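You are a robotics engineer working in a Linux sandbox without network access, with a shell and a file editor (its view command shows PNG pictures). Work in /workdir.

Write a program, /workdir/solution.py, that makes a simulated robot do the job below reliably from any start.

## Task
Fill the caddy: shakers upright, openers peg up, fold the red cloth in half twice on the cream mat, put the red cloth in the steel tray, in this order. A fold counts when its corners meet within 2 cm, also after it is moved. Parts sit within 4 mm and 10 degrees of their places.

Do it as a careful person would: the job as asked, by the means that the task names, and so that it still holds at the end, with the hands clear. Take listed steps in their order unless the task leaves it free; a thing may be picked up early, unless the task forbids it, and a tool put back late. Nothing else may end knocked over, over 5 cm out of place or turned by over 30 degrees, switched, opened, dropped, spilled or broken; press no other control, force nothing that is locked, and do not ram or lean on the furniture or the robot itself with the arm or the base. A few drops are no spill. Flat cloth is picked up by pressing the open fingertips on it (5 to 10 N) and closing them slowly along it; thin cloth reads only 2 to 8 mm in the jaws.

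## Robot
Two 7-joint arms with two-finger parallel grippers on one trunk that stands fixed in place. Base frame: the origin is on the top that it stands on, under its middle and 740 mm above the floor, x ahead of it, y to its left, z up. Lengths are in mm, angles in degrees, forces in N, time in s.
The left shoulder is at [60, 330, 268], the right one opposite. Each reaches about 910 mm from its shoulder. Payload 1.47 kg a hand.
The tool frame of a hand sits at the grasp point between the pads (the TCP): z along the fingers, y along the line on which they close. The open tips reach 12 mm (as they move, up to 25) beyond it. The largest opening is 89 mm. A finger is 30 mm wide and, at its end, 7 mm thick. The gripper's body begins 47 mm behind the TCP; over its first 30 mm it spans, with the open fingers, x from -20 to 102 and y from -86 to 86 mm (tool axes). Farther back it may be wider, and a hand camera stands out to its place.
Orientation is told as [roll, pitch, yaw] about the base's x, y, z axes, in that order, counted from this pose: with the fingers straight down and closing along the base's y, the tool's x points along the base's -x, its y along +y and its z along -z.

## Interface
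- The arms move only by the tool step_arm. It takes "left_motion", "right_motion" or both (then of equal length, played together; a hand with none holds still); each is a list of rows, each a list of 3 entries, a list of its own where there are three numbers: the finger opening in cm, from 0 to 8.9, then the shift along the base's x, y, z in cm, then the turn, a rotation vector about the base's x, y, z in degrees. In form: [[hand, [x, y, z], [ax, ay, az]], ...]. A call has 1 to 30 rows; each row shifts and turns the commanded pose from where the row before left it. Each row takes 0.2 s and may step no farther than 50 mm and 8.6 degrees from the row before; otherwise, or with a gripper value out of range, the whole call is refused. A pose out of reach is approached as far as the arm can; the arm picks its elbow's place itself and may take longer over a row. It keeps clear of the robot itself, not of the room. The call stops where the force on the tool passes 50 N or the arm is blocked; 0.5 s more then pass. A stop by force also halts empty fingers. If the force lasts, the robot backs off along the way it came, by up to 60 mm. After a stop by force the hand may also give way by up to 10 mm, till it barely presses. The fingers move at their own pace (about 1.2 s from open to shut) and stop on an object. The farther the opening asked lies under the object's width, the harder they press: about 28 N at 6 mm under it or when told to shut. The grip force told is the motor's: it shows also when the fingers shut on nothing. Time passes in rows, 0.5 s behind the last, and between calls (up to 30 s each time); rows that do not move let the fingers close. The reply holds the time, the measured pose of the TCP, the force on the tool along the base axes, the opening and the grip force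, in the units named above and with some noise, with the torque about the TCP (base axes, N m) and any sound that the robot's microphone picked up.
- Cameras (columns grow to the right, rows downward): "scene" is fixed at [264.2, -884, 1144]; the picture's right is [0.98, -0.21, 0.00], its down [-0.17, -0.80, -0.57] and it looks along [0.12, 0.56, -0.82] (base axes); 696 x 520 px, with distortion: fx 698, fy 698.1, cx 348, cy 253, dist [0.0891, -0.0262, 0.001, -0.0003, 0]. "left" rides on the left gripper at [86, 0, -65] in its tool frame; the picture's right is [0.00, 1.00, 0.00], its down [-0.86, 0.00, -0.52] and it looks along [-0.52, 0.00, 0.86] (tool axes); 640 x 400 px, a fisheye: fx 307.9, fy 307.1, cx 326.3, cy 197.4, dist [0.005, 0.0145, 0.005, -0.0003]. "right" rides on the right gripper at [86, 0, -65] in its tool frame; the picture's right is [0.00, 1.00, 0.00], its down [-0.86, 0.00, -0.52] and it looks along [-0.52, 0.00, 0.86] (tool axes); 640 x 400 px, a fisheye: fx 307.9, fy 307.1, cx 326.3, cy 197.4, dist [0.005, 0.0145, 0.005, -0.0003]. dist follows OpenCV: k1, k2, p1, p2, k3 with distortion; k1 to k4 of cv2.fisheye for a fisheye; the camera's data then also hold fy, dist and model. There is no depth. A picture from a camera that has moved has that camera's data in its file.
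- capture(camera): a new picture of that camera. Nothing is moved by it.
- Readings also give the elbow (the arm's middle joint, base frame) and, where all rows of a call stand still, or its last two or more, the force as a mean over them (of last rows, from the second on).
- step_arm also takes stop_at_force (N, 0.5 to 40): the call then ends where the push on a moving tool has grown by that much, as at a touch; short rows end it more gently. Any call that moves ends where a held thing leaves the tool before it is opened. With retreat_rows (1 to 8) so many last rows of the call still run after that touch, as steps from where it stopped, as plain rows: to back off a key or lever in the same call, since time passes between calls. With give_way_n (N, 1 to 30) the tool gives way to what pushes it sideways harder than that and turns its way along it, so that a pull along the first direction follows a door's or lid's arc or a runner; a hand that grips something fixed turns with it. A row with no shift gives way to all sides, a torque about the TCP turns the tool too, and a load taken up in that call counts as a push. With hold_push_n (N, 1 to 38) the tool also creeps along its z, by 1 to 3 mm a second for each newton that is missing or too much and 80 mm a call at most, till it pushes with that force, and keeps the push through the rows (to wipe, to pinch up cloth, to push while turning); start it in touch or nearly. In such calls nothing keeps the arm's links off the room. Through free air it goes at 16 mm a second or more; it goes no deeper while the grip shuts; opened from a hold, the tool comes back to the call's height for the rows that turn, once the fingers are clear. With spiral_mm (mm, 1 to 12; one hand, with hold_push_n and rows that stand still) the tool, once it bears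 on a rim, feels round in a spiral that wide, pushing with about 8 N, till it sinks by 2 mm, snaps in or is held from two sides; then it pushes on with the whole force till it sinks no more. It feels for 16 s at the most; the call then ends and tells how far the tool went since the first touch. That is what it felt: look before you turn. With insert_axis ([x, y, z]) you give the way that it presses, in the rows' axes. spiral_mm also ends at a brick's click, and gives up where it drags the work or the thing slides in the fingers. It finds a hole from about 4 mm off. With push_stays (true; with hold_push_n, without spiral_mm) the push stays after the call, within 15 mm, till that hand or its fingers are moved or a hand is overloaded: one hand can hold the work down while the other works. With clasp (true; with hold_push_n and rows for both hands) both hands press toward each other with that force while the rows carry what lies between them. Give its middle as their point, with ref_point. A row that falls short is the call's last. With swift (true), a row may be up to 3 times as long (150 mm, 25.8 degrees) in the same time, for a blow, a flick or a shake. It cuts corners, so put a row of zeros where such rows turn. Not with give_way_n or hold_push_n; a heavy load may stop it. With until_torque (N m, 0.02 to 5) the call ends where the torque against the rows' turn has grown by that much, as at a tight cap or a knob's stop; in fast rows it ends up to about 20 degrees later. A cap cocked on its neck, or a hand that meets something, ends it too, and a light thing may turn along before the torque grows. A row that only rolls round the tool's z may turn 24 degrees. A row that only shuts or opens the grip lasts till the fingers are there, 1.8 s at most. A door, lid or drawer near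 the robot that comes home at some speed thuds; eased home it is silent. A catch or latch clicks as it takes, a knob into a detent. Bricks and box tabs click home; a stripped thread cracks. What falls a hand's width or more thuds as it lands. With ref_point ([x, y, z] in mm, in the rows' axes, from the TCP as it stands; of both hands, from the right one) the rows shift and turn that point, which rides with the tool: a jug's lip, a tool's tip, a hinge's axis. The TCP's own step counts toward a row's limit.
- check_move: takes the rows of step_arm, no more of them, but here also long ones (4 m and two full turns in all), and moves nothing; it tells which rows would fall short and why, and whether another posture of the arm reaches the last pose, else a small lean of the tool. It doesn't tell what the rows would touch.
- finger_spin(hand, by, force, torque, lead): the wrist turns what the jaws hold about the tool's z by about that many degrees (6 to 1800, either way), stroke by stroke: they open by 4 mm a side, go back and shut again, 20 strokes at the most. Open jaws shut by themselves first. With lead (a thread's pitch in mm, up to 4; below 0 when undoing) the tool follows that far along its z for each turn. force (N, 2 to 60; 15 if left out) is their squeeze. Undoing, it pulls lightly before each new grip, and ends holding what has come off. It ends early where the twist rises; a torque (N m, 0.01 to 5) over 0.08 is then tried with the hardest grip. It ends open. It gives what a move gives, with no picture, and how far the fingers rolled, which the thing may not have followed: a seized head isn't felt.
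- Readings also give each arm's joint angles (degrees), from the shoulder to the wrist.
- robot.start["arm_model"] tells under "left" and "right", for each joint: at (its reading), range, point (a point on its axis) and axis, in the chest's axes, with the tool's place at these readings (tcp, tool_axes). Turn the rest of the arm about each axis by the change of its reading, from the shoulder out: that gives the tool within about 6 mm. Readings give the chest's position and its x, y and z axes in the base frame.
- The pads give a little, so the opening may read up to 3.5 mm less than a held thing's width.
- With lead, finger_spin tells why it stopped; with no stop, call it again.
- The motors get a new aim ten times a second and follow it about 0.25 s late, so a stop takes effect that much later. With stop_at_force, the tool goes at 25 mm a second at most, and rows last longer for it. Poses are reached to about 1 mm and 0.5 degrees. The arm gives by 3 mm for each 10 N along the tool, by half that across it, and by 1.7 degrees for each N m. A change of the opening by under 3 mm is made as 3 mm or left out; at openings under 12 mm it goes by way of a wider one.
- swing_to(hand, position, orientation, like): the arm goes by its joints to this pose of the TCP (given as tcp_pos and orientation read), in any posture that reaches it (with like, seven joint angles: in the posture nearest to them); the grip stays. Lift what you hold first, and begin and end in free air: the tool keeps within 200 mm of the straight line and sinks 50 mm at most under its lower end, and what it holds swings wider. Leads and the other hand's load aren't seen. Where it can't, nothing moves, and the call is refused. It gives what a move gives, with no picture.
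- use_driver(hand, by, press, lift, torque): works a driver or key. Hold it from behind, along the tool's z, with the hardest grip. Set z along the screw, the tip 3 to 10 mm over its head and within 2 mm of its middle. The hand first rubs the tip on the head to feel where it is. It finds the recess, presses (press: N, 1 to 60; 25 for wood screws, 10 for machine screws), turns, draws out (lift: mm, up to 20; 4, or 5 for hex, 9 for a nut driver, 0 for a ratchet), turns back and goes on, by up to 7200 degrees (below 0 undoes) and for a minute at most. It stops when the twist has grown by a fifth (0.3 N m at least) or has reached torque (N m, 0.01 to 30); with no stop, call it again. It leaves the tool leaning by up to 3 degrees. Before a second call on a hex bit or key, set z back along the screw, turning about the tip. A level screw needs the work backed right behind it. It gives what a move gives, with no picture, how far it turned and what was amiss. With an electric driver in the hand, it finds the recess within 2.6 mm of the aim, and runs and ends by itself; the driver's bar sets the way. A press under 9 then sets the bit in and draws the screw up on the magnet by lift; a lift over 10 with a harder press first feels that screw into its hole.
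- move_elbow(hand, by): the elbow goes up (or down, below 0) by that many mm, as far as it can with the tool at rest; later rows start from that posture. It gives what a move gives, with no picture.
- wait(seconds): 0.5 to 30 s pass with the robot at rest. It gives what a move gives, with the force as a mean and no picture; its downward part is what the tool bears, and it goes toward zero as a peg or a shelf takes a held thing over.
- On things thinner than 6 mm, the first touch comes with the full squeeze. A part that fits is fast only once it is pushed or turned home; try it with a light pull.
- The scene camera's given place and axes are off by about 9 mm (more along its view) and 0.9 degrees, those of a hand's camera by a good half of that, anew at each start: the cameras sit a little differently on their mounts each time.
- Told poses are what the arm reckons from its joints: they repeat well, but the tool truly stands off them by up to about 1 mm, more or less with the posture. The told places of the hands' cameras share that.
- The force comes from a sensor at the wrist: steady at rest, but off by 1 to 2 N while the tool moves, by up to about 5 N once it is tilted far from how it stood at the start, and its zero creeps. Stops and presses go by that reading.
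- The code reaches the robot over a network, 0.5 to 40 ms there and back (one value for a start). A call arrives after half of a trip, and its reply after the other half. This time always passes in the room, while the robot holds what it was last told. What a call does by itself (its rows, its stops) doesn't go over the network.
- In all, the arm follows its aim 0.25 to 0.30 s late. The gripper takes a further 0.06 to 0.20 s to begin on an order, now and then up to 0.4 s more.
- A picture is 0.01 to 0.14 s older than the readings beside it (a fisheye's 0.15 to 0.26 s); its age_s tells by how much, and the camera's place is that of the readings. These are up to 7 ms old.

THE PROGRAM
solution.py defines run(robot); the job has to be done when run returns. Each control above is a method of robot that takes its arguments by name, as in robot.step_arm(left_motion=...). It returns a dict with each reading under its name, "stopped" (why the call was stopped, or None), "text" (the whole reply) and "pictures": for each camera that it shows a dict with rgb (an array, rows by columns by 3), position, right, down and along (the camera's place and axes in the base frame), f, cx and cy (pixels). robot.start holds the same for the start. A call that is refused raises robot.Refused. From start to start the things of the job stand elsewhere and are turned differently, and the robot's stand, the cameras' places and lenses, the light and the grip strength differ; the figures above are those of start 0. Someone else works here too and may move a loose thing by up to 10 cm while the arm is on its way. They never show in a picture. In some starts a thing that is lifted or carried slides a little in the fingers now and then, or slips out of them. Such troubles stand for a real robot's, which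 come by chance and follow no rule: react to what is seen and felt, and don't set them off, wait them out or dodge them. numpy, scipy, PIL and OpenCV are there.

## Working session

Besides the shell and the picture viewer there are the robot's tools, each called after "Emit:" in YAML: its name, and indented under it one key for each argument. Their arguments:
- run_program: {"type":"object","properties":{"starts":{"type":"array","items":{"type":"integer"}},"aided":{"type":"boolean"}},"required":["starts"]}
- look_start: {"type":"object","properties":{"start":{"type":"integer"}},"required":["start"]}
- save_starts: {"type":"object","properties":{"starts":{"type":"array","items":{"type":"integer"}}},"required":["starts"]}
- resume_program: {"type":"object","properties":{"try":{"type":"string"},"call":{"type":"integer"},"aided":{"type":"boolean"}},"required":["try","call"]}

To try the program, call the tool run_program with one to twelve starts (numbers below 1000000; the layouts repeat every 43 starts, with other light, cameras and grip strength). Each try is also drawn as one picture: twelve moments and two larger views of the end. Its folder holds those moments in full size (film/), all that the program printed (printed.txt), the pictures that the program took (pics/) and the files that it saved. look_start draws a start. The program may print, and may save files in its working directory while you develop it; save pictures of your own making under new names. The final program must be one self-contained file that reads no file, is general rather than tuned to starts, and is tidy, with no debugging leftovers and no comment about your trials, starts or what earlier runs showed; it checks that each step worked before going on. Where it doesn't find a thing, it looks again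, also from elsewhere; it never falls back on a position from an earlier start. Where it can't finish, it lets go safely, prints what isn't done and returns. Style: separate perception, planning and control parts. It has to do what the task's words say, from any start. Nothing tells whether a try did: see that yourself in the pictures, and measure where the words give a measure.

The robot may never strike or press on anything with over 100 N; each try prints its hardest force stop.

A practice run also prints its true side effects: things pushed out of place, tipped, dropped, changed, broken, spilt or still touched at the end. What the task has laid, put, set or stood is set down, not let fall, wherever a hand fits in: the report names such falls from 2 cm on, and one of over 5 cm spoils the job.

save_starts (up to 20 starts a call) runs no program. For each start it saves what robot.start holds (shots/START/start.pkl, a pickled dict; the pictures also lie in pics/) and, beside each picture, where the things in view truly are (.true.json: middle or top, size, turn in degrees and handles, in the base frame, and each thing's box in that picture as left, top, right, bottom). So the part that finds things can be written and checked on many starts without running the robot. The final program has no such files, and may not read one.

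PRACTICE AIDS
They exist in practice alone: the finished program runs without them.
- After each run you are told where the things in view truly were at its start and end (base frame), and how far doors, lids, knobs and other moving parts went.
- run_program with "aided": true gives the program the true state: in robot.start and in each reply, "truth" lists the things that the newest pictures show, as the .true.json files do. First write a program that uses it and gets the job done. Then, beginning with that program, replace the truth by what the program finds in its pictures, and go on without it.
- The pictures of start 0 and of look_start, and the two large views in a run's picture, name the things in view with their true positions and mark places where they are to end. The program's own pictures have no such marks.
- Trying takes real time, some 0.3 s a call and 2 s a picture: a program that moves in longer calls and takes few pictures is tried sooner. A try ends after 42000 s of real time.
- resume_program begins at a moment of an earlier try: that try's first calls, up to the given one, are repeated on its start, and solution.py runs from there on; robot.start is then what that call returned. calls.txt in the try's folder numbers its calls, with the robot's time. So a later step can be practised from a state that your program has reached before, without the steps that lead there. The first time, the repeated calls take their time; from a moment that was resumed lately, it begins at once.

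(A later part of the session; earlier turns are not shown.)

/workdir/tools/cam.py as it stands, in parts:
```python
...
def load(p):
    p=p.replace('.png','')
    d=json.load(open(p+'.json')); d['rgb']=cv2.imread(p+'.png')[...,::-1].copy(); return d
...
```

Emit:
run_program:
  starts: [0,2,5,14,22,1,4,9,13,7,12,23]
  aided: true

```text
start 0: the program ran to its end; ended at 167 s after 72 calls; force stops 0; side effects: none; picture: runs/013_start0/film.png
truly, at the start (base frame, mm): stall caddy middle [351.0, -336.0, 16.0], turned 4.0 degrees; salt shaker middle [154.0, -274.0, 37.0], turned -149.0 degrees; peg opener middle [370.0, -247.0, 9.0], turned -87.0 degrees; mint shaker middle [161.0, -161.0, 37.0], turned 70.0 degrees; peg opener middle [403.0, -177.0, 9.0], turned -82.0 degrees; spice shaker middle [289.0, -251.0, 37.0], turned -92.0 degrees; red cloth middle [421.0, 21.0, 5.0], its own corners [[228.0, 172.0, 5.0], [223.0, -110.0, 6.0], [605.0, -123.0, 5.0], [611.0, 159.0, 5.0]], 100% lying open; cream mat top [429.0, 30.0, 4.0], turned -90.0 degrees; tray top [640.0, -266.0, 4.0], turned -3.0 degrees; steel tray middle [640.0, -266.0, 10.0], turned -3.0 degrees
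truly, at the end (base frame, mm): stall caddy middle [351.0, -336.0, 16.0], turned 4.0 degrees; salt shaker middle [154.0, -274.0, 37.0], turned -149.0 degrees; peg opener middle [370.0, -247.0, 9.0], turned -87.0 degrees; mint shaker middle [161.0, -161.0, 37.0], turned 70.0 degrees; peg opener middle [403.0, -177.0, 9.0], turned -82.0 degrees; spice shaker middle [289.0, -251.0, 37.0], turned -92.0 degrees; red cloth middle [646.0, -257.0, 9.0], its own corners [[574.0, -178.0, 8.0], [552.0, -208.0, 5.0], [562.0, -173.0, 5.0], [564.0, -172.0, 7.0]], 28% lying open; cream mat top [429.0, 30.0, 4.0], turned -90.0 degrees; tray top [640.0, -266.0, 4.0], turned -3.0 degrees; steel tray middle [640.0, -266.0, 10.0], turned -3.0 degrees
Done 166.7

start 2: the program ran to its end; ended at 126 s after 51 calls; force stops 0; side effects: sk cloth is still touched; picture: runs/013_start2/film.png
truly, at the start (base frame, mm): stall caddy middle [295.0, -385.0, 16.0], turned -4.0 degrees; salt shaker middle [130.0, -99.0, 37.0], turned -132.0 degrees; peg opener middle [217.0, -232.0, 9.0], turned -117.0 degrees; mint shaker middle [334.0, -289.0, 37.0], turned -165.0 degrees; peg opener middle [366.0, -221.0, 9.0], turned -91.0 degrees; spice shaker middle [399.0, -289.0, 37.0], turned -68.0 degrees; red cloth middle [445.0, -18.0, 5.0], its own corners [[251.0, 132.0, 5.0], [248.0, -150.0, 6.0], [630.0, -161.0, 5.0], [634.0, 121.0, 5.0]], 100% lying open; cream mat top [429.0, -20.0, 4.0], turned -90.0 degrees; tray top [645.0, -325.0, 4.0], turned 1.0 degrees; steel tray middle [645.0, -325.0, 10.0], turned 1.0 degrees
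truly, at the end (base frame, mm): stall caddy middle [295.0, -385.0, 16.0], turned -4.0 degrees; salt shaker middle [130.0, -99.0, 37.0], turned -132.0 degrees; peg opener middle [217.0, -232.0, 9.0], turned -117.0 degrees; mint shaker middle [334.0, -289.0, 37.0], turned -165.0 degrees; peg opener middle [366.0, -221.0, 9.0], turned -91.0 degrees; spice shaker middle [399.0, -289.0, 37.0], turned -68.0 degrees; red cloth middle [499.0, -17.0, 14.0], its own corners [[417.0, 108.0, 5.0], [402.0, -106.0, 8.0], [409.0, -138.0, 5.0], [392.0, 85.0, 6.0]], 46% lying open; cream mat top [429.0, -20.0, 4.0], turned -90.0 degrees; tray top [645.0, -325.0, 4.0], turned 1.0 degrees; steel tray middle [645.0, -325.0, 10.0], turned 1.0 degrees
!! <run_path>.Failure: the left hand fell short of its goal

start 5: the program ran to its end; ended at 118 s after 50 calls; force stops 0; side effects: sk cloth is still touched; picture: runs/013_start5/film.png
truly, at the start (base frame, mm): stall caddy middle [278.0, -395.0, 16.0], turned 0.0 degrees; salt shaker middle [130.0, -250.0, 37.0], turned 118.0 degrees; peg opener middle [213.0, -218.0, 9.0], turned -86.0 degrees; mint shaker middle [313.0, -308.0, 37.0], turned -99.0 degrees; peg opener middle [383.0, -227.0, 9.0], turned -86.0 degrees; spice shaker middle [376.0, -291.0, 37.0], turned -57.0 degrees; red cloth middle [387.0, -27.0, 5.0], its own corners [[194.0, 124.0, 5.0], [189.0, -159.0, 6.0], [572.0, -171.0, 5.0], [577.0, 111.0, 5.0]], 100% lying open; cream mat top [379.0, -20.0, 4.0], turned -90.0 degrees; tray top [586.0, -312.0, 4.0], turned 1.0 degrees; steel tray middle [586.0, -312.0, 10.0], turned 1.0 degrees
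truly, at the end (base frame, mm): stall caddy middle [278.0, -395.0, 16.0], turned 0.0 degrees; salt shaker middle [130.0, -250.0, 37.0], turned 118.0 degrees; peg opener middle [213.0, -218.0, 9.0], turned -86.0 degrees; mint shaker middle [313.0, -308.0, 37.0], turned -99.0 degrees; peg opener middle [383.0, -227.0, 9.0], turned -86.0 degrees; spice shaker middle [376.0, -291.0, 37.0], turned -57.0 degrees; red cloth middle [456.0, -28.0, 12.0], its own corners [[353.0, 87.0, 5.0], [364.0, -142.0, 8.0], [373.0, -146.0, 5.0], [364.0, 89.0, 5.0]], 43% lying open; cream mat top [379.0, -20.0, 4.0], turned -90.0 degrees; tray top [586.0, -312.0, 4.0], turned 1.0 degrees; steel tray middle [586.0, -312.0, 10.0], turned 1.0 degrees
!! <run_path>.Failure: the right hand fell short of its goal

start 14: the program ran to its end; ended at 191 s after 84 calls; force stops 0; side effects: none; picture: runs/013_start14/film.png
truly, at the start (base frame, mm): stall caddy middle [275.0, -341.0, 16.0], turned -4.0 degrees; salt shaker middle [131.0, -183.0, 37.0], turned 93.0 degrees; peg opener middle [237.0, -190.0, 9.0], turned -88.0 degrees; mint shaker middle [123.0, -12.0, 37.0], turned -44.0 degrees; peg opener middle [357.0, -197.0, 9.0], turned -112.0 degrees; spice shaker middle [231.0, -244.0, 37.0], turned 91.0 degrees; red cloth middle [380.0, 30.0, 5.0], its own corners [[185.0, 179.0, 5.0], [183.0, -104.0, 6.0], [566.0, -113.0, 5.0], [569.0, 170.0, 5.0]], 100% lying open; cream mat top [379.0, 30.0, 4.0], turned -90.0 degrees; tray top [588.0, -276.0, 4.0], turned 0.0 degrees; steel tray middle [588.0, -276.0, 10.0], turned 0.0 degrees
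truly, at the end (base frame, mm): stall caddy middle [275.0, -341.0, 16.0], turned -4.0 degrees; salt shaker middle [131.0, -183.0, 37.0], turned 93.0 degrees; peg opener middle [237.0, -190.0, 9.0], turned -88.0 degrees; mint shaker middle [123.0, -12.0, 37.0], turned -44.0 degrees; peg opener middle [357.0, -197.0, 9.0], turned -112.0 degrees; spice shaker middle [231.0, -244.0, 37.0], turned 91.0 degrees; red cloth middle [588.0, -258.0, 9.0], its own corners [[498.0, -193.0, 7.0], [488.0, -237.0, 5.0], [491.0, -188.0, 5.0], [471.0, -228.0, 6.0]], 30% lying open; cream mat top [379.0, 30.0, 4.0], turned -90.0 degrees; tray top [588.0, -276.0, 4.0], turned 0.0 degrees
Done 191.2

start 22: the program ran to its end; ended at 122 s after 51 calls; force stops 0; side effects: sk cloth is still touched; picture: runs/013_start22/film.png
truly, at the start (base frame, mm): stall caddy middle [293.0, -438.0, 16.0], turned -171.0 degrees; salt shaker middle [312.0, -320.0, 37.0], turned -100.0 degrees; peg opener middle [250.0, -263.0, 9.0], turned -92.0 degrees; mint shaker middle [205.0, -329.0, 37.0], turned 113.0 degrees; peg opener middle [394.0, -271.0, 9.0], turned -86.0 degrees; spice shaker middle [410.0, -333.0, 37.0], turned -110.0 degrees; red cloth middle [424.0, -65.0, 5.0], its own corners [[224.0, 76.0, 5.0], [233.0, -206.0, 6.0], [615.0, -200.0, 5.0], [607.0, 82.0, 5.0]], 100% lying open; cream mat top [429.0, -70.0, 4.0], turned -90.0 degrees; tray top [616.0, -355.0, 4.0], turned 0.0 degrees
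truly, at the end (base frame, mm): stall caddy middle [293.0, -438.0, 16.0], turned -171.0 degrees; salt shaker middle [312.0, -320.0, 37.0], turned -100.0 degrees; peg opener middle [250.0, -263.0, 9.0], turned -92.0 degrees; mint shaker middle [205.0, -329.0, 37.0], turned 113.0 degrees; peg opener middle [394.0, -271.0, 9.0], turned -86.0 degrees; spice shaker middle [410.0, -333.0, 37.0], turned -110.0 degrees; red cloth middle [507.0, -59.0, 12.0], its own corners [[401.0, 54.0, 6.0], [425.0, -176.0, 8.0], [432.0, -179.0, 5.0], [412.0, 54.0, 5.0]], 43% lying open; cream mat top [429.0, -70.0, 4.0], turned -90.0 degrees; tray top [616.0, -355.0, 4.0], turned 0.0 degrees; steel tray middle [616.0, -355.0, 10.0], turned 0.0 degrees
!! <run_path>.Failure: the left hand fell short of its goal

start 1: the program ran to its end; ended at 89 s after 40 calls; force stops 0; side effects: none; picture: runs/013_start1/film.png
truly, at the start (base frame, mm): stall caddy middle [322.0, -334.0, 16.0], turned -3.0 degrees; salt shaker middle [288.0, -253.0, 37.0], turned -118.0 degrees; peg opener middle [238.0, -163.0, 9.0], turned -92.0 degrees; mint shaker middle [418.0, -244.0, 37.0], turned 16.0 degrees; peg opener middle [349.0, -166.0, 9.0], turned -93.0 degrees; spice shaker middle [129.0, -212.0, 37.0], turned -145.0 degrees; red cloth middle [430.0, 30.0, 5.0], its own corners [[235.0, 179.0, 5.0], [233.0, -104.0, 6.0], [616.0, -113.0, 5.0], [619.0, 170.0, 5.0]], 100% lying open; cream mat top [429.0, 30.0, 4.0], turned -90.0 degrees; tray top [629.0, -257.0, 4.0], turned 0.0 degrees; steel tray middle [629.0, -257.0, 10.0], turned 0.0 degrees
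truly, at the end (base frame, mm): stall caddy middle [322.0, -334.0, 16.0], turned -3.0 degrees; salt shaker middle [288.0, -253.0, 37.0], turned -118.0 degrees; peg opener middle [238.0, -163.0, 9.0], turned -92.0 degrees; mint shaker middle [418.0, -244.0, 37.0], turned 16.0 degrees; peg opener middle [349.0, -166.0, 9.0], turned -93.0 degrees; spice shaker middle [129.0, -212.0, 37.0], turned -145.0 degrees; red cloth middle [509.0, 28.0, 6.0], its own corners [[413.0, 174.0, 6.0], [415.0, -109.0, 8.0], [416.0, -110.0, 5.0], [424.0, 172.0, 5.0]], 54% lying open; cream mat top [429.0, 30.0, 4.0], turned -90.0 degrees; tray top [629.0, -257.0, 4.0], turned 0.0 degrees; steel tray middle [629.0, -257.0, 10.0], turned 0.0 degrees
!! <run_path>.Failure: the hands cannot get at the cloth

start 4: the program ran to its end; ended at 176 s after 76 calls; force stops 0; side effects: none; picture: runs/013_start4/film.png
truly, at the start (base frame, mm): stall caddy middle [479.0, -384.0, 16.0], turned 43.0 degrees; salt shaker middle [402.0, -335.0, 37.0], turned 124.0 degrees; peg opener middle [371.0, -293.0, 9.0], turned -46.0 degrees; mint shaker middle [524.0, -204.0, 37.0], turned -132.0 degrees; peg opener middle [462.0, -198.0, 9.0], turned -44.0 degrees; spice shaker middle [288.0, -362.0, 37.0], turned -140.0 degrees; red cloth middle [354.0, -28.0, 5.0], its own corners [[110.0, -61.0, 5.0], [309.0, -262.0, 6.0], [586.0, 3.0, 5.0], [388.0, 204.0, 5.0]], 100% lying open; cream mat top [353.0, -29.0, 4.0], turned -45.0 degrees; tray top [697.0, -90.0, 4.0], turned 45.0 degrees; steel tray middle [697.0, -90.0, 10.0], turned 45.0 degrees
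truly, at the end (base frame, mm): stall caddy middle [479.0, -384.0, 16.0], turned 43.0 degrees; salt shaker middle [402.0, -335.0, 37.0], turned 124.0 degrees; peg opener middle [371.0, -293.0, 9.0], turned -46.0 degrees; mint shaker middle [524.0, -204.0, 37.0], turned -132.0 degrees; peg opener middle [462.0, -198.0, 9.0], turned -44.0 degrees; spice shaker middle [288.0, -362.0, 37.0], turned -140.0 degrees; red cloth middle [686.0, -79.0, 9.0], its own corners [[572.0, -89.0, 8.0], [595.0, -122.0, 5.0], [571.0, -91.0, 5.0], [565.0, -94.0, 7.0]], 28% lying open; cream mat top [353.0, -29.0, 4.0], turned -45.0 degrees; tray top [697.0, -90.0, 4.0], turned 45.0 degrees; steel tray middle [697.0, -90.0, 10.0], turned 45.0 degrees
Done 175.6

start 9: the program ran to its end; ended at 100 s after 42 calls; force stops 0; side effects: none; picture: runs/013_start9/film.png
truly, at the start (base frame, mm): stall caddy middle [467.0, -364.0, 16.0], turned 45.0 degrees; salt shaker middle [385.0, -312.0, 37.0], turned -106.0 degrees; peg opener middle [289.0, -312.0, 9.0], turned -55.0 degrees; mint shaker middle [224.0, -370.0, 37.0], turned 53.0 degrees; peg opener middle [401.0, -196.0, 9.0], turned -41.0 degrees; spice shaker middle [481.0, -222.0, 37.0], turned 101.0 degrees; red cloth middle [275.0, -38.0, 5.0], its own corners [[31.0, -64.0, 5.0], [224.0, -270.0, 6.0], [507.0, -13.0, 5.0], [315.0, 193.0, 5.0]], 100% lying open; cream mat top [282.0, -29.0, 4.0], turned -45.0 degrees; tray top [634.0, -94.0, 4.0], turned 44.0 degrees; steel tray middle [634.0, -94.0, 10.0], turned 44.0 degrees
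truly, at the end (base frame, mm): stall caddy middle [467.0, -364.0, 16.0], turned 45.0 degrees; salt shaker middle [385.0, -312.0, 37.0], turned -106.0 degrees; peg opener middle [289.0, -312.0, 9.0], turned -55.0 degrees; mint shaker middle [224.0, -370.0, 37.0], turned 53.0 degrees; peg opener middle [401.0, -196.0, 9.0], turned -41.0 degrees; spice shaker middle [481.0, -222.0, 37.0], turned 101.0 degrees; red cloth middle [343.0, 22.0, 6.0], its own corners [[173.0, 65.0, 7.0], [366.0, -142.0, 8.0], [369.0, -142.0, 5.0], [181.0, 69.0, 5.0]], 53% lying open; cream mat top [282.0, -29.0, 4.0], turned -45.0 degrees; tray top [634.0, -94.0, 4.0], turned 44.0 degrees; steel tray middle [634.0, -94.0, 10.0], turned 44.0 degrees
!! <run_path>.Failure: the hands cannot get at the cloth

start 13: the program ran to its end; ended at 49 s after 23 calls; force stops 0; side effects: none; picture: runs/013_start13/film.png
truly, at the start (base frame, mm): stall caddy middle [468.0, -302.0, 16.0], turned 45.0 degrees; salt shaker middle [402.0, -210.0, 37.0], turned -121.0 degrees; peg opener middle [309.0, -224.0, 9.0], turned -45.0 degrees; mint shaker middle [304.0, -319.0, 37.0], turned 150.0 degrees; peg opener middle [377.0, -152.0, 9.0], turned -54.0 degrees; spice shaker middle [480.0, -178.0, 37.0], turned 49.0 degrees; red cloth middle [297.0, 48.0, 5.0], its own corners [[55.0, 10.0, 5.0], [258.0, -186.0, 6.0], [528.0, 84.0, 5.0], [326.0, 281.0, 5.0]], 100% lying open; cream mat top [282.0, 42.0, 4.0], turned -45.0 degrees; tray top [645.0, -20.0, 4.0], turned 42.0 degrees; steel tray middle [645.0, -20.0, 10.0], turned 42.0 degrees
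truly, at the end (base frame, mm): stall caddy middle [468.0, -302.0, 16.0], turned 45.0 degrees; salt shaker middle [402.0, -210.0, 37.0], turned -121.0 degrees; peg opener middle [309.0, -224.0, 9.0], turned -45.0 degrees; mint shaker middle [304.0, -319.0, 37.0], turned 150.0 degrees; peg opener middle [377.0, -152.0, 9.0], turned -54.0 degrees; spice shaker middle [480.0, -178.0, 37.0], turned 49.0 degrees; red cloth middle [297.0, 48.0, 5.0], its own corners [[55.0, 10.0, 5.0], [258.0, -186.0, 6.0], [528.0, 84.0, 5.0], [326.0, 281.0, 5.0]], 100% lying open; cream mat top [282.0, 42.0, 4.0], turned -45.0 degrees; tray top [645.0, -20.0, 4.0], turned 42.0 degrees
!! <run_path>.Failure: the hands cannot get at the cloth

start 7: the program ran to its end; ended at 180 s after 77 calls; force stops 0; side effects: none; picture: runs/013_start7/film.png
truly, at the start (base frame, mm): stall caddy middle [538.0, -341.0, 16.0], turned 46.0 degrees; salt shaker middle [411.0, -357.0, 37.0], turned -125.0 degrees; peg opener middle [358.0, -309.0, 9.0], turned -48.0 degrees; mint shaker middle [368.0, -444.0, 37.0], turned 130.0 degrees; peg opener middle [447.0, -216.0, 9.0], turned -50.0 degrees; spice shaker middle [529.0, -228.0, 37.0], turned -153.0 degrees; red cloth middle [342.0, -23.0, 5.0], its own corners [[99.0, -54.0, 5.0], [297.0, -256.0, 6.0], [575.0, 7.0, 5.0], [377.0, 209.0, 5.0]], 100% lying open; cream mat top [353.0, -29.0, 4.0], turned -45.0 degrees; tray top [705.0, -90.0, 4.0], turned 44.0 degrees; steel tray middle [705.0, -90.0, 10.0], turned 44.0 degrees
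truly, at the end (base frame, mm): stall caddy middle [538.0, -341.0, 16.0], turned 46.0 degrees; salt shaker middle [411.0, -357.0, 37.0], turned -125.0 degrees; peg opener middle [358.0, -309.0, 9.0], turned -48.0 degrees; mint shaker middle [368.0, -444.0, 37.0], turned 130.0 degrees; peg opener middle [447.0, -216.0, 9.0], turned -50.0 degrees; spice shaker middle [529.0, -228.0, 37.0], turned -153.0 degrees; red cloth middle [705.0, -84.0, 10.0], its own corners [[595.0, -104.0, 8.0], [658.0, -74.0, 5.0], [591.0, -96.0, 5.0], [585.0, -101.0, 7.0]], 27% lying open; cream mat top [353.0, -29.0, 4.0], turned -45.0 degrees; tray top [705.0, -90.0, 4.0], turned 44.0 degrees; steel tray middle [705.0, -90.0, 10.0], turned 44.0 degrees
Done 180.5

start 12: the program ran to its end; ended at 177 s after 75 calls; force stops 0; side effects: none; picture: runs/013_start12/film.png
truly, at the start (base frame, mm): stall caddy middle [421.0, -384.0, 16.0], turned 37.0 degrees; salt shaker middle [223.0, -331.0, 37.0], turned -115.0 degrees; peg opener middle [307.0, -285.0, 9.0], turned -51.0 degrees; mint shaker middle [310.0, -354.0, 37.0], turned 38.0 degrees; peg opener middle [399.0, -234.0, 9.0], turned -46.0 degrees; spice shaker middle [478.0, -192.0, 37.0], turned -29.0 degrees; red cloth middle [276.0, -45.0, 5.0], its own corners [[33.0, -82.0, 5.0], [235.0, -279.0, 6.0], [507.0, -10.0, 5.0], [306.0, 187.0, 5.0]], 100% lying open; cream mat top [282.0, -29.0, 4.0], turned -45.0 degrees; tray top [627.0, -90.0, 4.0], turned 45.0 degrees; steel tray middle [627.0, -90.0, 10.0], turned 45.0 degrees
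truly, at the end (base frame, mm): stall caddy middle [421.0, -384.0, 16.0], turned 37.0 degrees; salt shaker middle [223.0, -331.0, 37.0], turned -115.0 degrees; peg opener middle [307.0, -285.0, 9.0], turned -51.0 degrees; mint shaker middle [310.0, -354.0, 37.0], turned 38.0 degrees; peg opener middle [399.0, -234.0, 9.0], turned -46.0 degrees; spice shaker middle [478.0, -192.0, 37.0], turned -29.0 degrees; red cloth middle [611.0, -88.0, 9.0], its own corners [[500.0, -148.0, 5.0], [504.0, -110.0, 5.0], [503.0, -71.0, 5.0], [506.0, -139.0, 5.0]], 31% lying open; cream mat top [282.0, -29.0, 4.0], turned -45.0 degrees; tray top [627.0, -90.0, 4.0], turned 45.0 degrees; steel tray middle [627.0, -90.0, 10.0], turned 45.0 degrees
Done 177.1

start 23: the program ran to its end; ended at 50 s after 23 calls; force stops 0; side effects: none; picture: runs/013_start23/film.png
truly, at the start (base frame, mm): stall caddy middle [326.0, -426.0, 16.0], turned -125.0 degrees; salt shaker middle [386.0, -224.0, 37.0], turned -179.0 degrees; peg opener middle [308.0, -266.0, 9.0], turned -45.0 degrees; mint shaker middle [516.0, -197.0, 37.0], turned 107.0 degrees; peg opener middle [392.0, -137.0, 9.0], turned -42.0 degrees; spice shaker middle [440.0, -181.0, 37.0], turned -36.0 degrees; red cloth middle [301.0, 47.0, 5.0], its own corners [[59.0, 8.0, 5.0], [263.0, -188.0, 6.0], [532.0, 84.0, 5.0], [329.0, 280.0, 5.0]], 100% lying open; cream mat top [282.0, 42.0, 4.0], turned -45.0 degrees; tray top [620.0, -51.0, 4.0], turned 45.0 degrees; steel tray middle [620.0, -51.0, 10.0], turned 45.0 degrees
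truly, at the end (base frame, mm): stall caddy middle [326.0, -426.0, 16.0], turned -125.0 degrees; salt shaker middle [386.0, -224.0, 37.0], turned -179.0 degrees; peg opener middle [308.0, -266.0, 9.0], turned -45.0 degrees; mint shaker middle [516.0, -197.0, 37.0], turned 107.0 degrees; peg opener middle [392.0, -137.0, 9.0], turned -42.0 degrees; spice shaker middle [440.0, -181.0, 37.0], turned -36.0 degrees; red cloth middle [301.0, 47.0, 5.0], its own corners [[59.0, 8.0, 5.0], [263.0, -188.0, 6.0], [532.0, 84.0, 5.0], [329.0, 280.0, 5.0]], 100% lying open; cream mat top [282.0, 42.0, 4.0], turned -45.0 degrees; tray top [620.0, -51.0, 4.0], turned 45.0 degrees
!! <run_path>.Failure: the hands cannot get at the cloth
```

```bash
cd /workdir; cat > tools/folds.py <<'E'
import sys,glob,pickle,numpy as np,itertools
for run in sorted(sum((glob.glob(f'runs/{r}_start*') for r in sys.argv[1:]),[]),key=lambda r:(r[5:8],int(r.split('start')[1]))):
    S=[pickle.load(open(f,'rb')) for f in sorted(glob.glob(run+'/stage*.pkl'))]
    if not S: continue
    v={k:{a:b for a,b in x.items()} for k,x in S[0]['v'].items() if k!='start'}
    o=run[5:].replace('_start',':')+' '+' '.join(f"{a[:2]}{b}" for x in v.values() for a,b in x.items()).replace(', ',',')
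    for i,s in enumerate(S[1:],1):
        c=s['c']
        if i==1: o+=f" |1 L{(c[0]-c[3]).round().astype(int)} R{(c[1]-c[2]).round().astype(int)}"
        else:
            d=(c-c[0]).round().astype(int); o+=f" |{i} {max(np.linalg.norm(a-b) for a,b in itertools.combinations(c,2)):.0f} TI{d[3]} BI{d[2]} BO{d[1]}"
            if i==3: o+=f" off{(np.mean(s['seen'],0)-s['tray']).round().astype(int)}"
    print(o.replace('[ ','[').replace('  ',' '))
E
python3 tools/folds.py 013; for s in 2 5 22; do echo == $s; grep "CHECK" runs/013_start$s/out.txt | cut -c1-330; grep "^#" runs/013_start$s/out.txt | tail -3 | sed 's/ F\[[^]]*\]//g' | cut -c1-300; done
```

```text
013:0 fo10 br35 dr0 le(0,0) in22 op60 |1 L[26 25] R[-3 25] |2 66 TI[-22 -13] BI[-19 -16] BO[-24 -61] |3 38 TI[-10  6] BI[-12  5] BO[-22 -30] off[6 14]
013:1 fo22 br60 dr10 le(-4,-4) in22 op60 |1 L[-11  2] R[-1 1]
013:2 fo16 br35 dr0 le(-4,-4) in22 op60 |1 L[27 24] R[-2 24]
013:4 fo10 br35 dr0 le(-4,-4) in12 op50 |1 L[26 25] R[-2 25] |2 66 TI[-21 -17] BI[-16 -21] BO[-23 -62] |3 41 TI[-8 1] BI[-2 -1] BO[-7 -40] off[1 20]
013:5 fo22 br35 dr0 le(0,0) in12 op50 |1 L[-8 3] R[-2 3]
013:7 fo10 br60 dr10 le(0,0) in22 op60 |1 L[27 24] R[-2 23] |2 44 TI[-18 -3] BI[-13 -30] BO[-17 -41] |3 78 TI[-5 9] BI[3 8] BO[66 -23] off[2 7]
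013:9 fo16 br35 dr0 le(0,0) in12 op50 |1 L[-9 2] R[-2 2]
013:12 fo16 br60 dr10 le(-4,-4) in12 op50 |1 L[-8 6] R[-8 2] |2 70 TI[10 -4] BI[61 33] BO[33 -1] |3 77 TI[11 2] BI[56 52] BO[30 24] off[3 21]
013:13 fo22 br35 dr0 le(-4,-4) in22 op60
013:14 fo10 br60 dr10 le(-4,-4) in12 op50 |1 L[26 27] R[-6 25] |2 54 TI[-37 -39] BI[-13 -1] BO[-22 -49] |3 49 TI[-27 -35] BI[-7 5] BO[-10 -44] off[4 28]
013:22 fo16 br60 dr10 le(0,0) in22 op60 |1 L[-8 4] R[-6 3]
013:23 fo22 br60 dr10 le(0,0) in12 op50
== 2
  CHECK every row is in reach ['stopped', 'every row is in reach', 'truth', 'pictures']
  CHECK every row is in reach ['stopped', 'every row is in reach', 'truth', 'pictures']
#47 [119.2] step_arm5 {'hold_push_n': 16} l p[585.6, -19.4, 31.2] o[0.3, 0.6, -176.9] w13.6 g5.4 j[4, 53, 40, 84, -38, 56, 58] | r p[416.1, -23.7, 30.9] o[0.2, -1.0, 3.1] w12.8 g1.8 j[34, 19, 7, 130, -5, 31, -138] (49s)
#48 [124.8] step_arm1  l p[585.3, -19.9, 31.1] o[0.3, 0.7, -177.2] w8.0 g24.1 j[4, 53, 40, 84, -38, 56, 58] | r p[416.1, -23.2, 30.7] o[0.6, -1.1, 2.7] w6.0 g11.7 j[33, 19, 7, 130, -5, 30, -138] (120s)
#49 [126.2] step_arm4  l p[577.1, -15.7, 52.8] o[0.0, -1.0, -177.3] w2.4 g8.4 j[3, 50, 41, 85, -35, 59, 56] | r p[405.9, -29.0, 55.2] o[-0.5, 0.8, 3.1] w3.6 g4.3 j[32, 15, 9, 130, -4, 36, -140] (35s)
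== 5
  CHECK every row is in reach ['stopped', 'every row is in reach', 'truth', 'pictures']
  CHECK every row is in reach ['stopped', 'every row is in reach', 'truth', 'pictures']
#46 [114.7] step_arm5 {'hold_push_n': 22} l p[541.0, -39.1, 30.4] o[0.8, 0.6, 177.3] w13.5 g2.1 j[4, 49, 42, 93, -39, 53, 58] | r p[384.8, -19.7, 31.3] o[0.6, -1.4, -2.8] w11.7 g2.7 j[36, 16, 7, 134, -5, 28, -129] (133s)
#47 [116.5] step_arm1  l p[540.5, -38.3, 30.0] o[1.3, 0.8, 177.2] w2.7 g27.9 j[4, 49, 42, 93, -39, 52, 58] | r p[385.1, -20.2, 31.1] o[0.5, -1.0, -3.1] w4.5 g27.9 j[36, 16, 7, 134, -5, 29, -130] (39s)
#48 [117.8] step_arm4  l p[534.1, -26.0, 49.7] o[-1.0, -0.8, 177.3] w2.4 g27.9 j[3, 46, 43, 94, -37, 56, 56] | r p[371.6, -28.9, 51.7] o[-0.4, 0.7, -2.9] w3.9 g28.1 j[35, 12, 9, 136, -3, 34, -131] (30s)
== 22
  CHECK every row is in reach ['stopped', 'every row is in reach', 'truth', 'pictures']
  CHECK every row is in reach ['stopped', 'every row is in reach', 'truth', 'pictures']
#47 [117.7] step_arm5 {'hold_push_n': 16} l p[593.4, -66.6, 31.4] o[0.7, 0.4, 179.7] w15.3 g6.8 j[11, 60, 41, 72, -40, 62, 55] | r p[436.2, -60.4, 32.0] o[0.3, -0.6, -0.3] w15.3 g5.9 j[28, 18, 7, 131, -5, 31, -141] (67s)
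#48 [119.7] step_arm1  l p[593.0, -66.4, 30.8] o[0.7, 0.5, 179.8] w4.3 g27.8 j[11, 60, 41, 72, -40, 62, 56] | r p[436.0, -60.3, 32.5] o[0.2, -0.8, -0.5] w9.9 g26.5 j[28, 18, 7, 131, -5, 31, -140] (44s)
#49 [121.6] step_arm4  l p[588.2, -58.1, 52.6] o[-0.3, -0.6, 179.9] w4.1 g28.1 j[10, 57, 42, 73, -38, 64, 55] | r p[425.0, -62.4, 55.2] o[0.0, 1.0, 0.1] w4.3 g27.8 j[27, 14, 9, 131, -3, 36, -142] (37s)
```

```bash
cd /workdir; for s in 1 9 13 23 0; do echo == $s; grep "cloth \|TRUE" runs/013_start$s/out.txt | cut -c1-200; done
```

```text
== 1
  cloth [[184.3, -142.6], [187.1, 138.0], [-192.1, 147.1], [-195.5, -133.1]] [379.9 280.7]
  TRUE 0 [[-197.1, 150.7], [-198.6, -132.3], [184.5, -140.5], [186.9, 142.5]] top 6.0 centre [-2.  2.]
  cloth [[173.4, -147.4], [176.2, 136.0], [-13.7, 141.5], [-13.5, -139.0]] [190.  283.4]
  TRUE 1 [[-19.1, 146.1], [-16.6, -136.9], [-15.6, -137.9], [-8.1, 144.1]] top 17.0 centre [77.  0.]
== 9
  cloth [[-199.3, -129.9], [177.8, -147.1], [182.2, 131.8], [-200.3, 153.8]] [383.2 283.6]
  TRUE 0 [[-210.4, 146.8], [-207.5, -135.5], [174.8, -137.5], [172.6, 144.1]] top 7.0 centre [-13.   1.]
  cloth [[-9.7, -137.9], [179.3, -148.3], [193.3, 127.9], [-5.3, 139.9]] [199.  277.8]
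  TRUE 1 [[-18.6, 145.8], [-16.3, -137.2], [-14.1, -139.2], [-10.0, 143.4]] top 18.0 centre [78. -1.]
== 13
  cloth [[-177.7, -142.2], [201.9, -141.9], [199.3, 137.4], [-182.2, 137.5]] [381.6 279.7]
  TRUE 0 [[-182.5, 138.9], [-179.7, -143.2], [202.1, -146.1], [200.7, 136.0]] top 7.0 centre [14. -7.]
== 23
  cloth [[-172.0, -145.4], [206.6, -140.6], [201.7, 136.2], [-178.0, 127.4]] [379.8 276.9]
  TRUE 0 [[-176.9, 135.6], [-175.4, -147.3], [207.1, -150.9], [206.4, 131.3]] top 7.0 centre [ 20. -11.]
== 0
  cloth [[176.3, -151.5], [180.8, 130.8], [-199.2, 143.1], [-203.7, -138.9]] [380.3 282.4]
  TRUE 0 [[-199.6, 143.7], [-205.2, -138.3], [176.7, -152.2], [183.4, 129.8]] top 7.0 centre [-7. -8.]
  cloth [[-13.6, -160.4], [171.6, -154.5], [170.6, 132.5], [-27.7, 118.7]] [198.9 287.1]
  TRUE 1 [[-2.5, 146.2], [-18.2, -135.8], [-15.3, -160.8], [-28.6, 121.3]] top 19.0 centre [ 75. -11.]
  cloth [[178.5, -103.8], [174.4, 36.2], [-20.1, 30.6], [-24.2, -109.4]] [202.8 140.2]
  TRUE 2 [[-0.8, 45.2], [-24.9, -15.7], [-19.8, 29.3], [-22.8, 32.3]] top 36.0 centre [ 77. -38.]
  cloth [[299.4, -366.2], [321.8, -232.9], [140.5, -187.7], [111.1, -338.1]] [190.4 153.3]
  TRUE 3 [[145.6, -207.1], [123.5, -237.1], [133.6, -202.1], [135.6, -201.1]] top 28.0 centre [ 217. -286.]
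```

```bash
cd /workdir; ls; ls src dev tools; wc -l src/*; cat src/70_cloth.py
```

```text
dev
exp
pics
runs
shots
solution.py
src
start0
tools
view
dev:
_var.py
build.sh
data.py
r1.py
r3.py
rig0.py
s1.py
spy.py
var.py

src:
00_head.py
02_geometry.py
05_things.py
20_camera.py
25_find.py
30_arm.py
35_plan.py
37_fold.py
40_rig.py
50_scout.py
60_caddy.py
70_cloth.py

tools:
cam.py
clog.py
ed.py
folds.py
mkvar.py
mont.py
moved.py
summ.py
tr.py
v.sh
   19 src/00_head.py
   65 src/02_geometry.py
  119 src/05_things.py
  169 src/20_camera.py
  318 src/25_find.py
  219 src/30_arm.py
  203 src/35_plan.py
  147 src/37_fold.py
  109 src/40_rig.py
  127 src/50_scout.py
  181 src/60_caddy.py
   58 src/70_cloth.py
 1734 total


# ---------------------------------------------------------------- control: folding the cloth

class ClothFolder:
    """Folds the cloth twice with both hands and draws it into the tray with the right one."""

    def __init__(self, rig, scout):
        self.rig, self.scout, self.room = rig, scout, scout.room
        self.cloth = None

    def measure(self, near, folds):
        """Looks at the cloth, which lies near a place and has been folded so many times."""
        distance, turn, height = ((450.0, 90, CLOTH_TOP), (350.0, 0, 9.0), (300.0, 90, 11.0))[folds]
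        pictures = [self.scout.look_at(near, distance, self.room.mat.angle + turn + np.array([0, 180, -15, 15, 165, 195]), (15,))]
        self.cloth = self.scout.search(pictures, lambda seen: find_cloth(seen, near, height), "the cloth")
        print("  cloth", self.room.mat.local(self.cloth.corners).round(1).tolist(), self.cloth.size(self.room.mat.angle).round(1))

    def fold(self, number):
        fold = FOLDS[number]
        strokes = plan_fold(self.rig.arms, self.room, self.cloth, *FOLDS[number:])
        if strokes is None:
            raise Failure("the hands cannot get at the cloth")
        self.work(strokes, fold.opening, fold.force)
        (posture,), _ = self.rig.arms["left"].postures([PARK])
        self.rig.travel("left", self.room, self.rig.arms["left"].wound(PARK, posture), posture)
        crease = np.mean([stroke.carry[-1].point for stroke in strokes.values()], axis=0)
        self.measure(level(crease - heading(self.room.mat.angle + fold.turn) * fold.flap / 2, 0), number + 1)

    def haul(self):
        strokes = plan_haul(self.rig.arms["right"], self.room, self.cloth)
        if strokes is None:
            raise Failure("the hand cannot bring the cloth to the tray")
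        self.work(strokes, HAUL.opening, HAUL.force)
        self.measure(level(self.room.tray.middle, 0), 2)

    def work(self, strokes, opening, force):
        """Pinches the cloth up, carries it and lets it go."""
        rig = self.rig

        def move(path_of, **options):
            rig.move({side: path_of(stroke) for side, stroke in strokes.items()}, **options)

        for side, stroke in strokes.items():
            rig.travel(side, self.room, stroke.ready, stroke.joints, opening)
        self.probe(strokes)
        move(lambda stroke: [stroke.pinch.at_height(CLOTH_HOVER), stroke.pinch.moved(UP * 35)])
        move(lambda stroke: [stroke.pinch], step=20.0)
        rig.press(strokes, force, 4, then_open_to=13.0)
        rig.grip(strokes, 0.0)
        move(lambda stroke: stroke.carry[:1], step=15.0, still=1)
        move(lambda stroke: stroke.carry[1:], step=28.0)
        rig.grip(strokes, LET_GO)
        move(lambda stroke: stroke.leave[:1], step=16.0)
        move(lambda stroke: [*stroke.leave[1:], stroke.ready][:len(strokes)], step=35.0)

    def probe(self, strokes):
        pass
```

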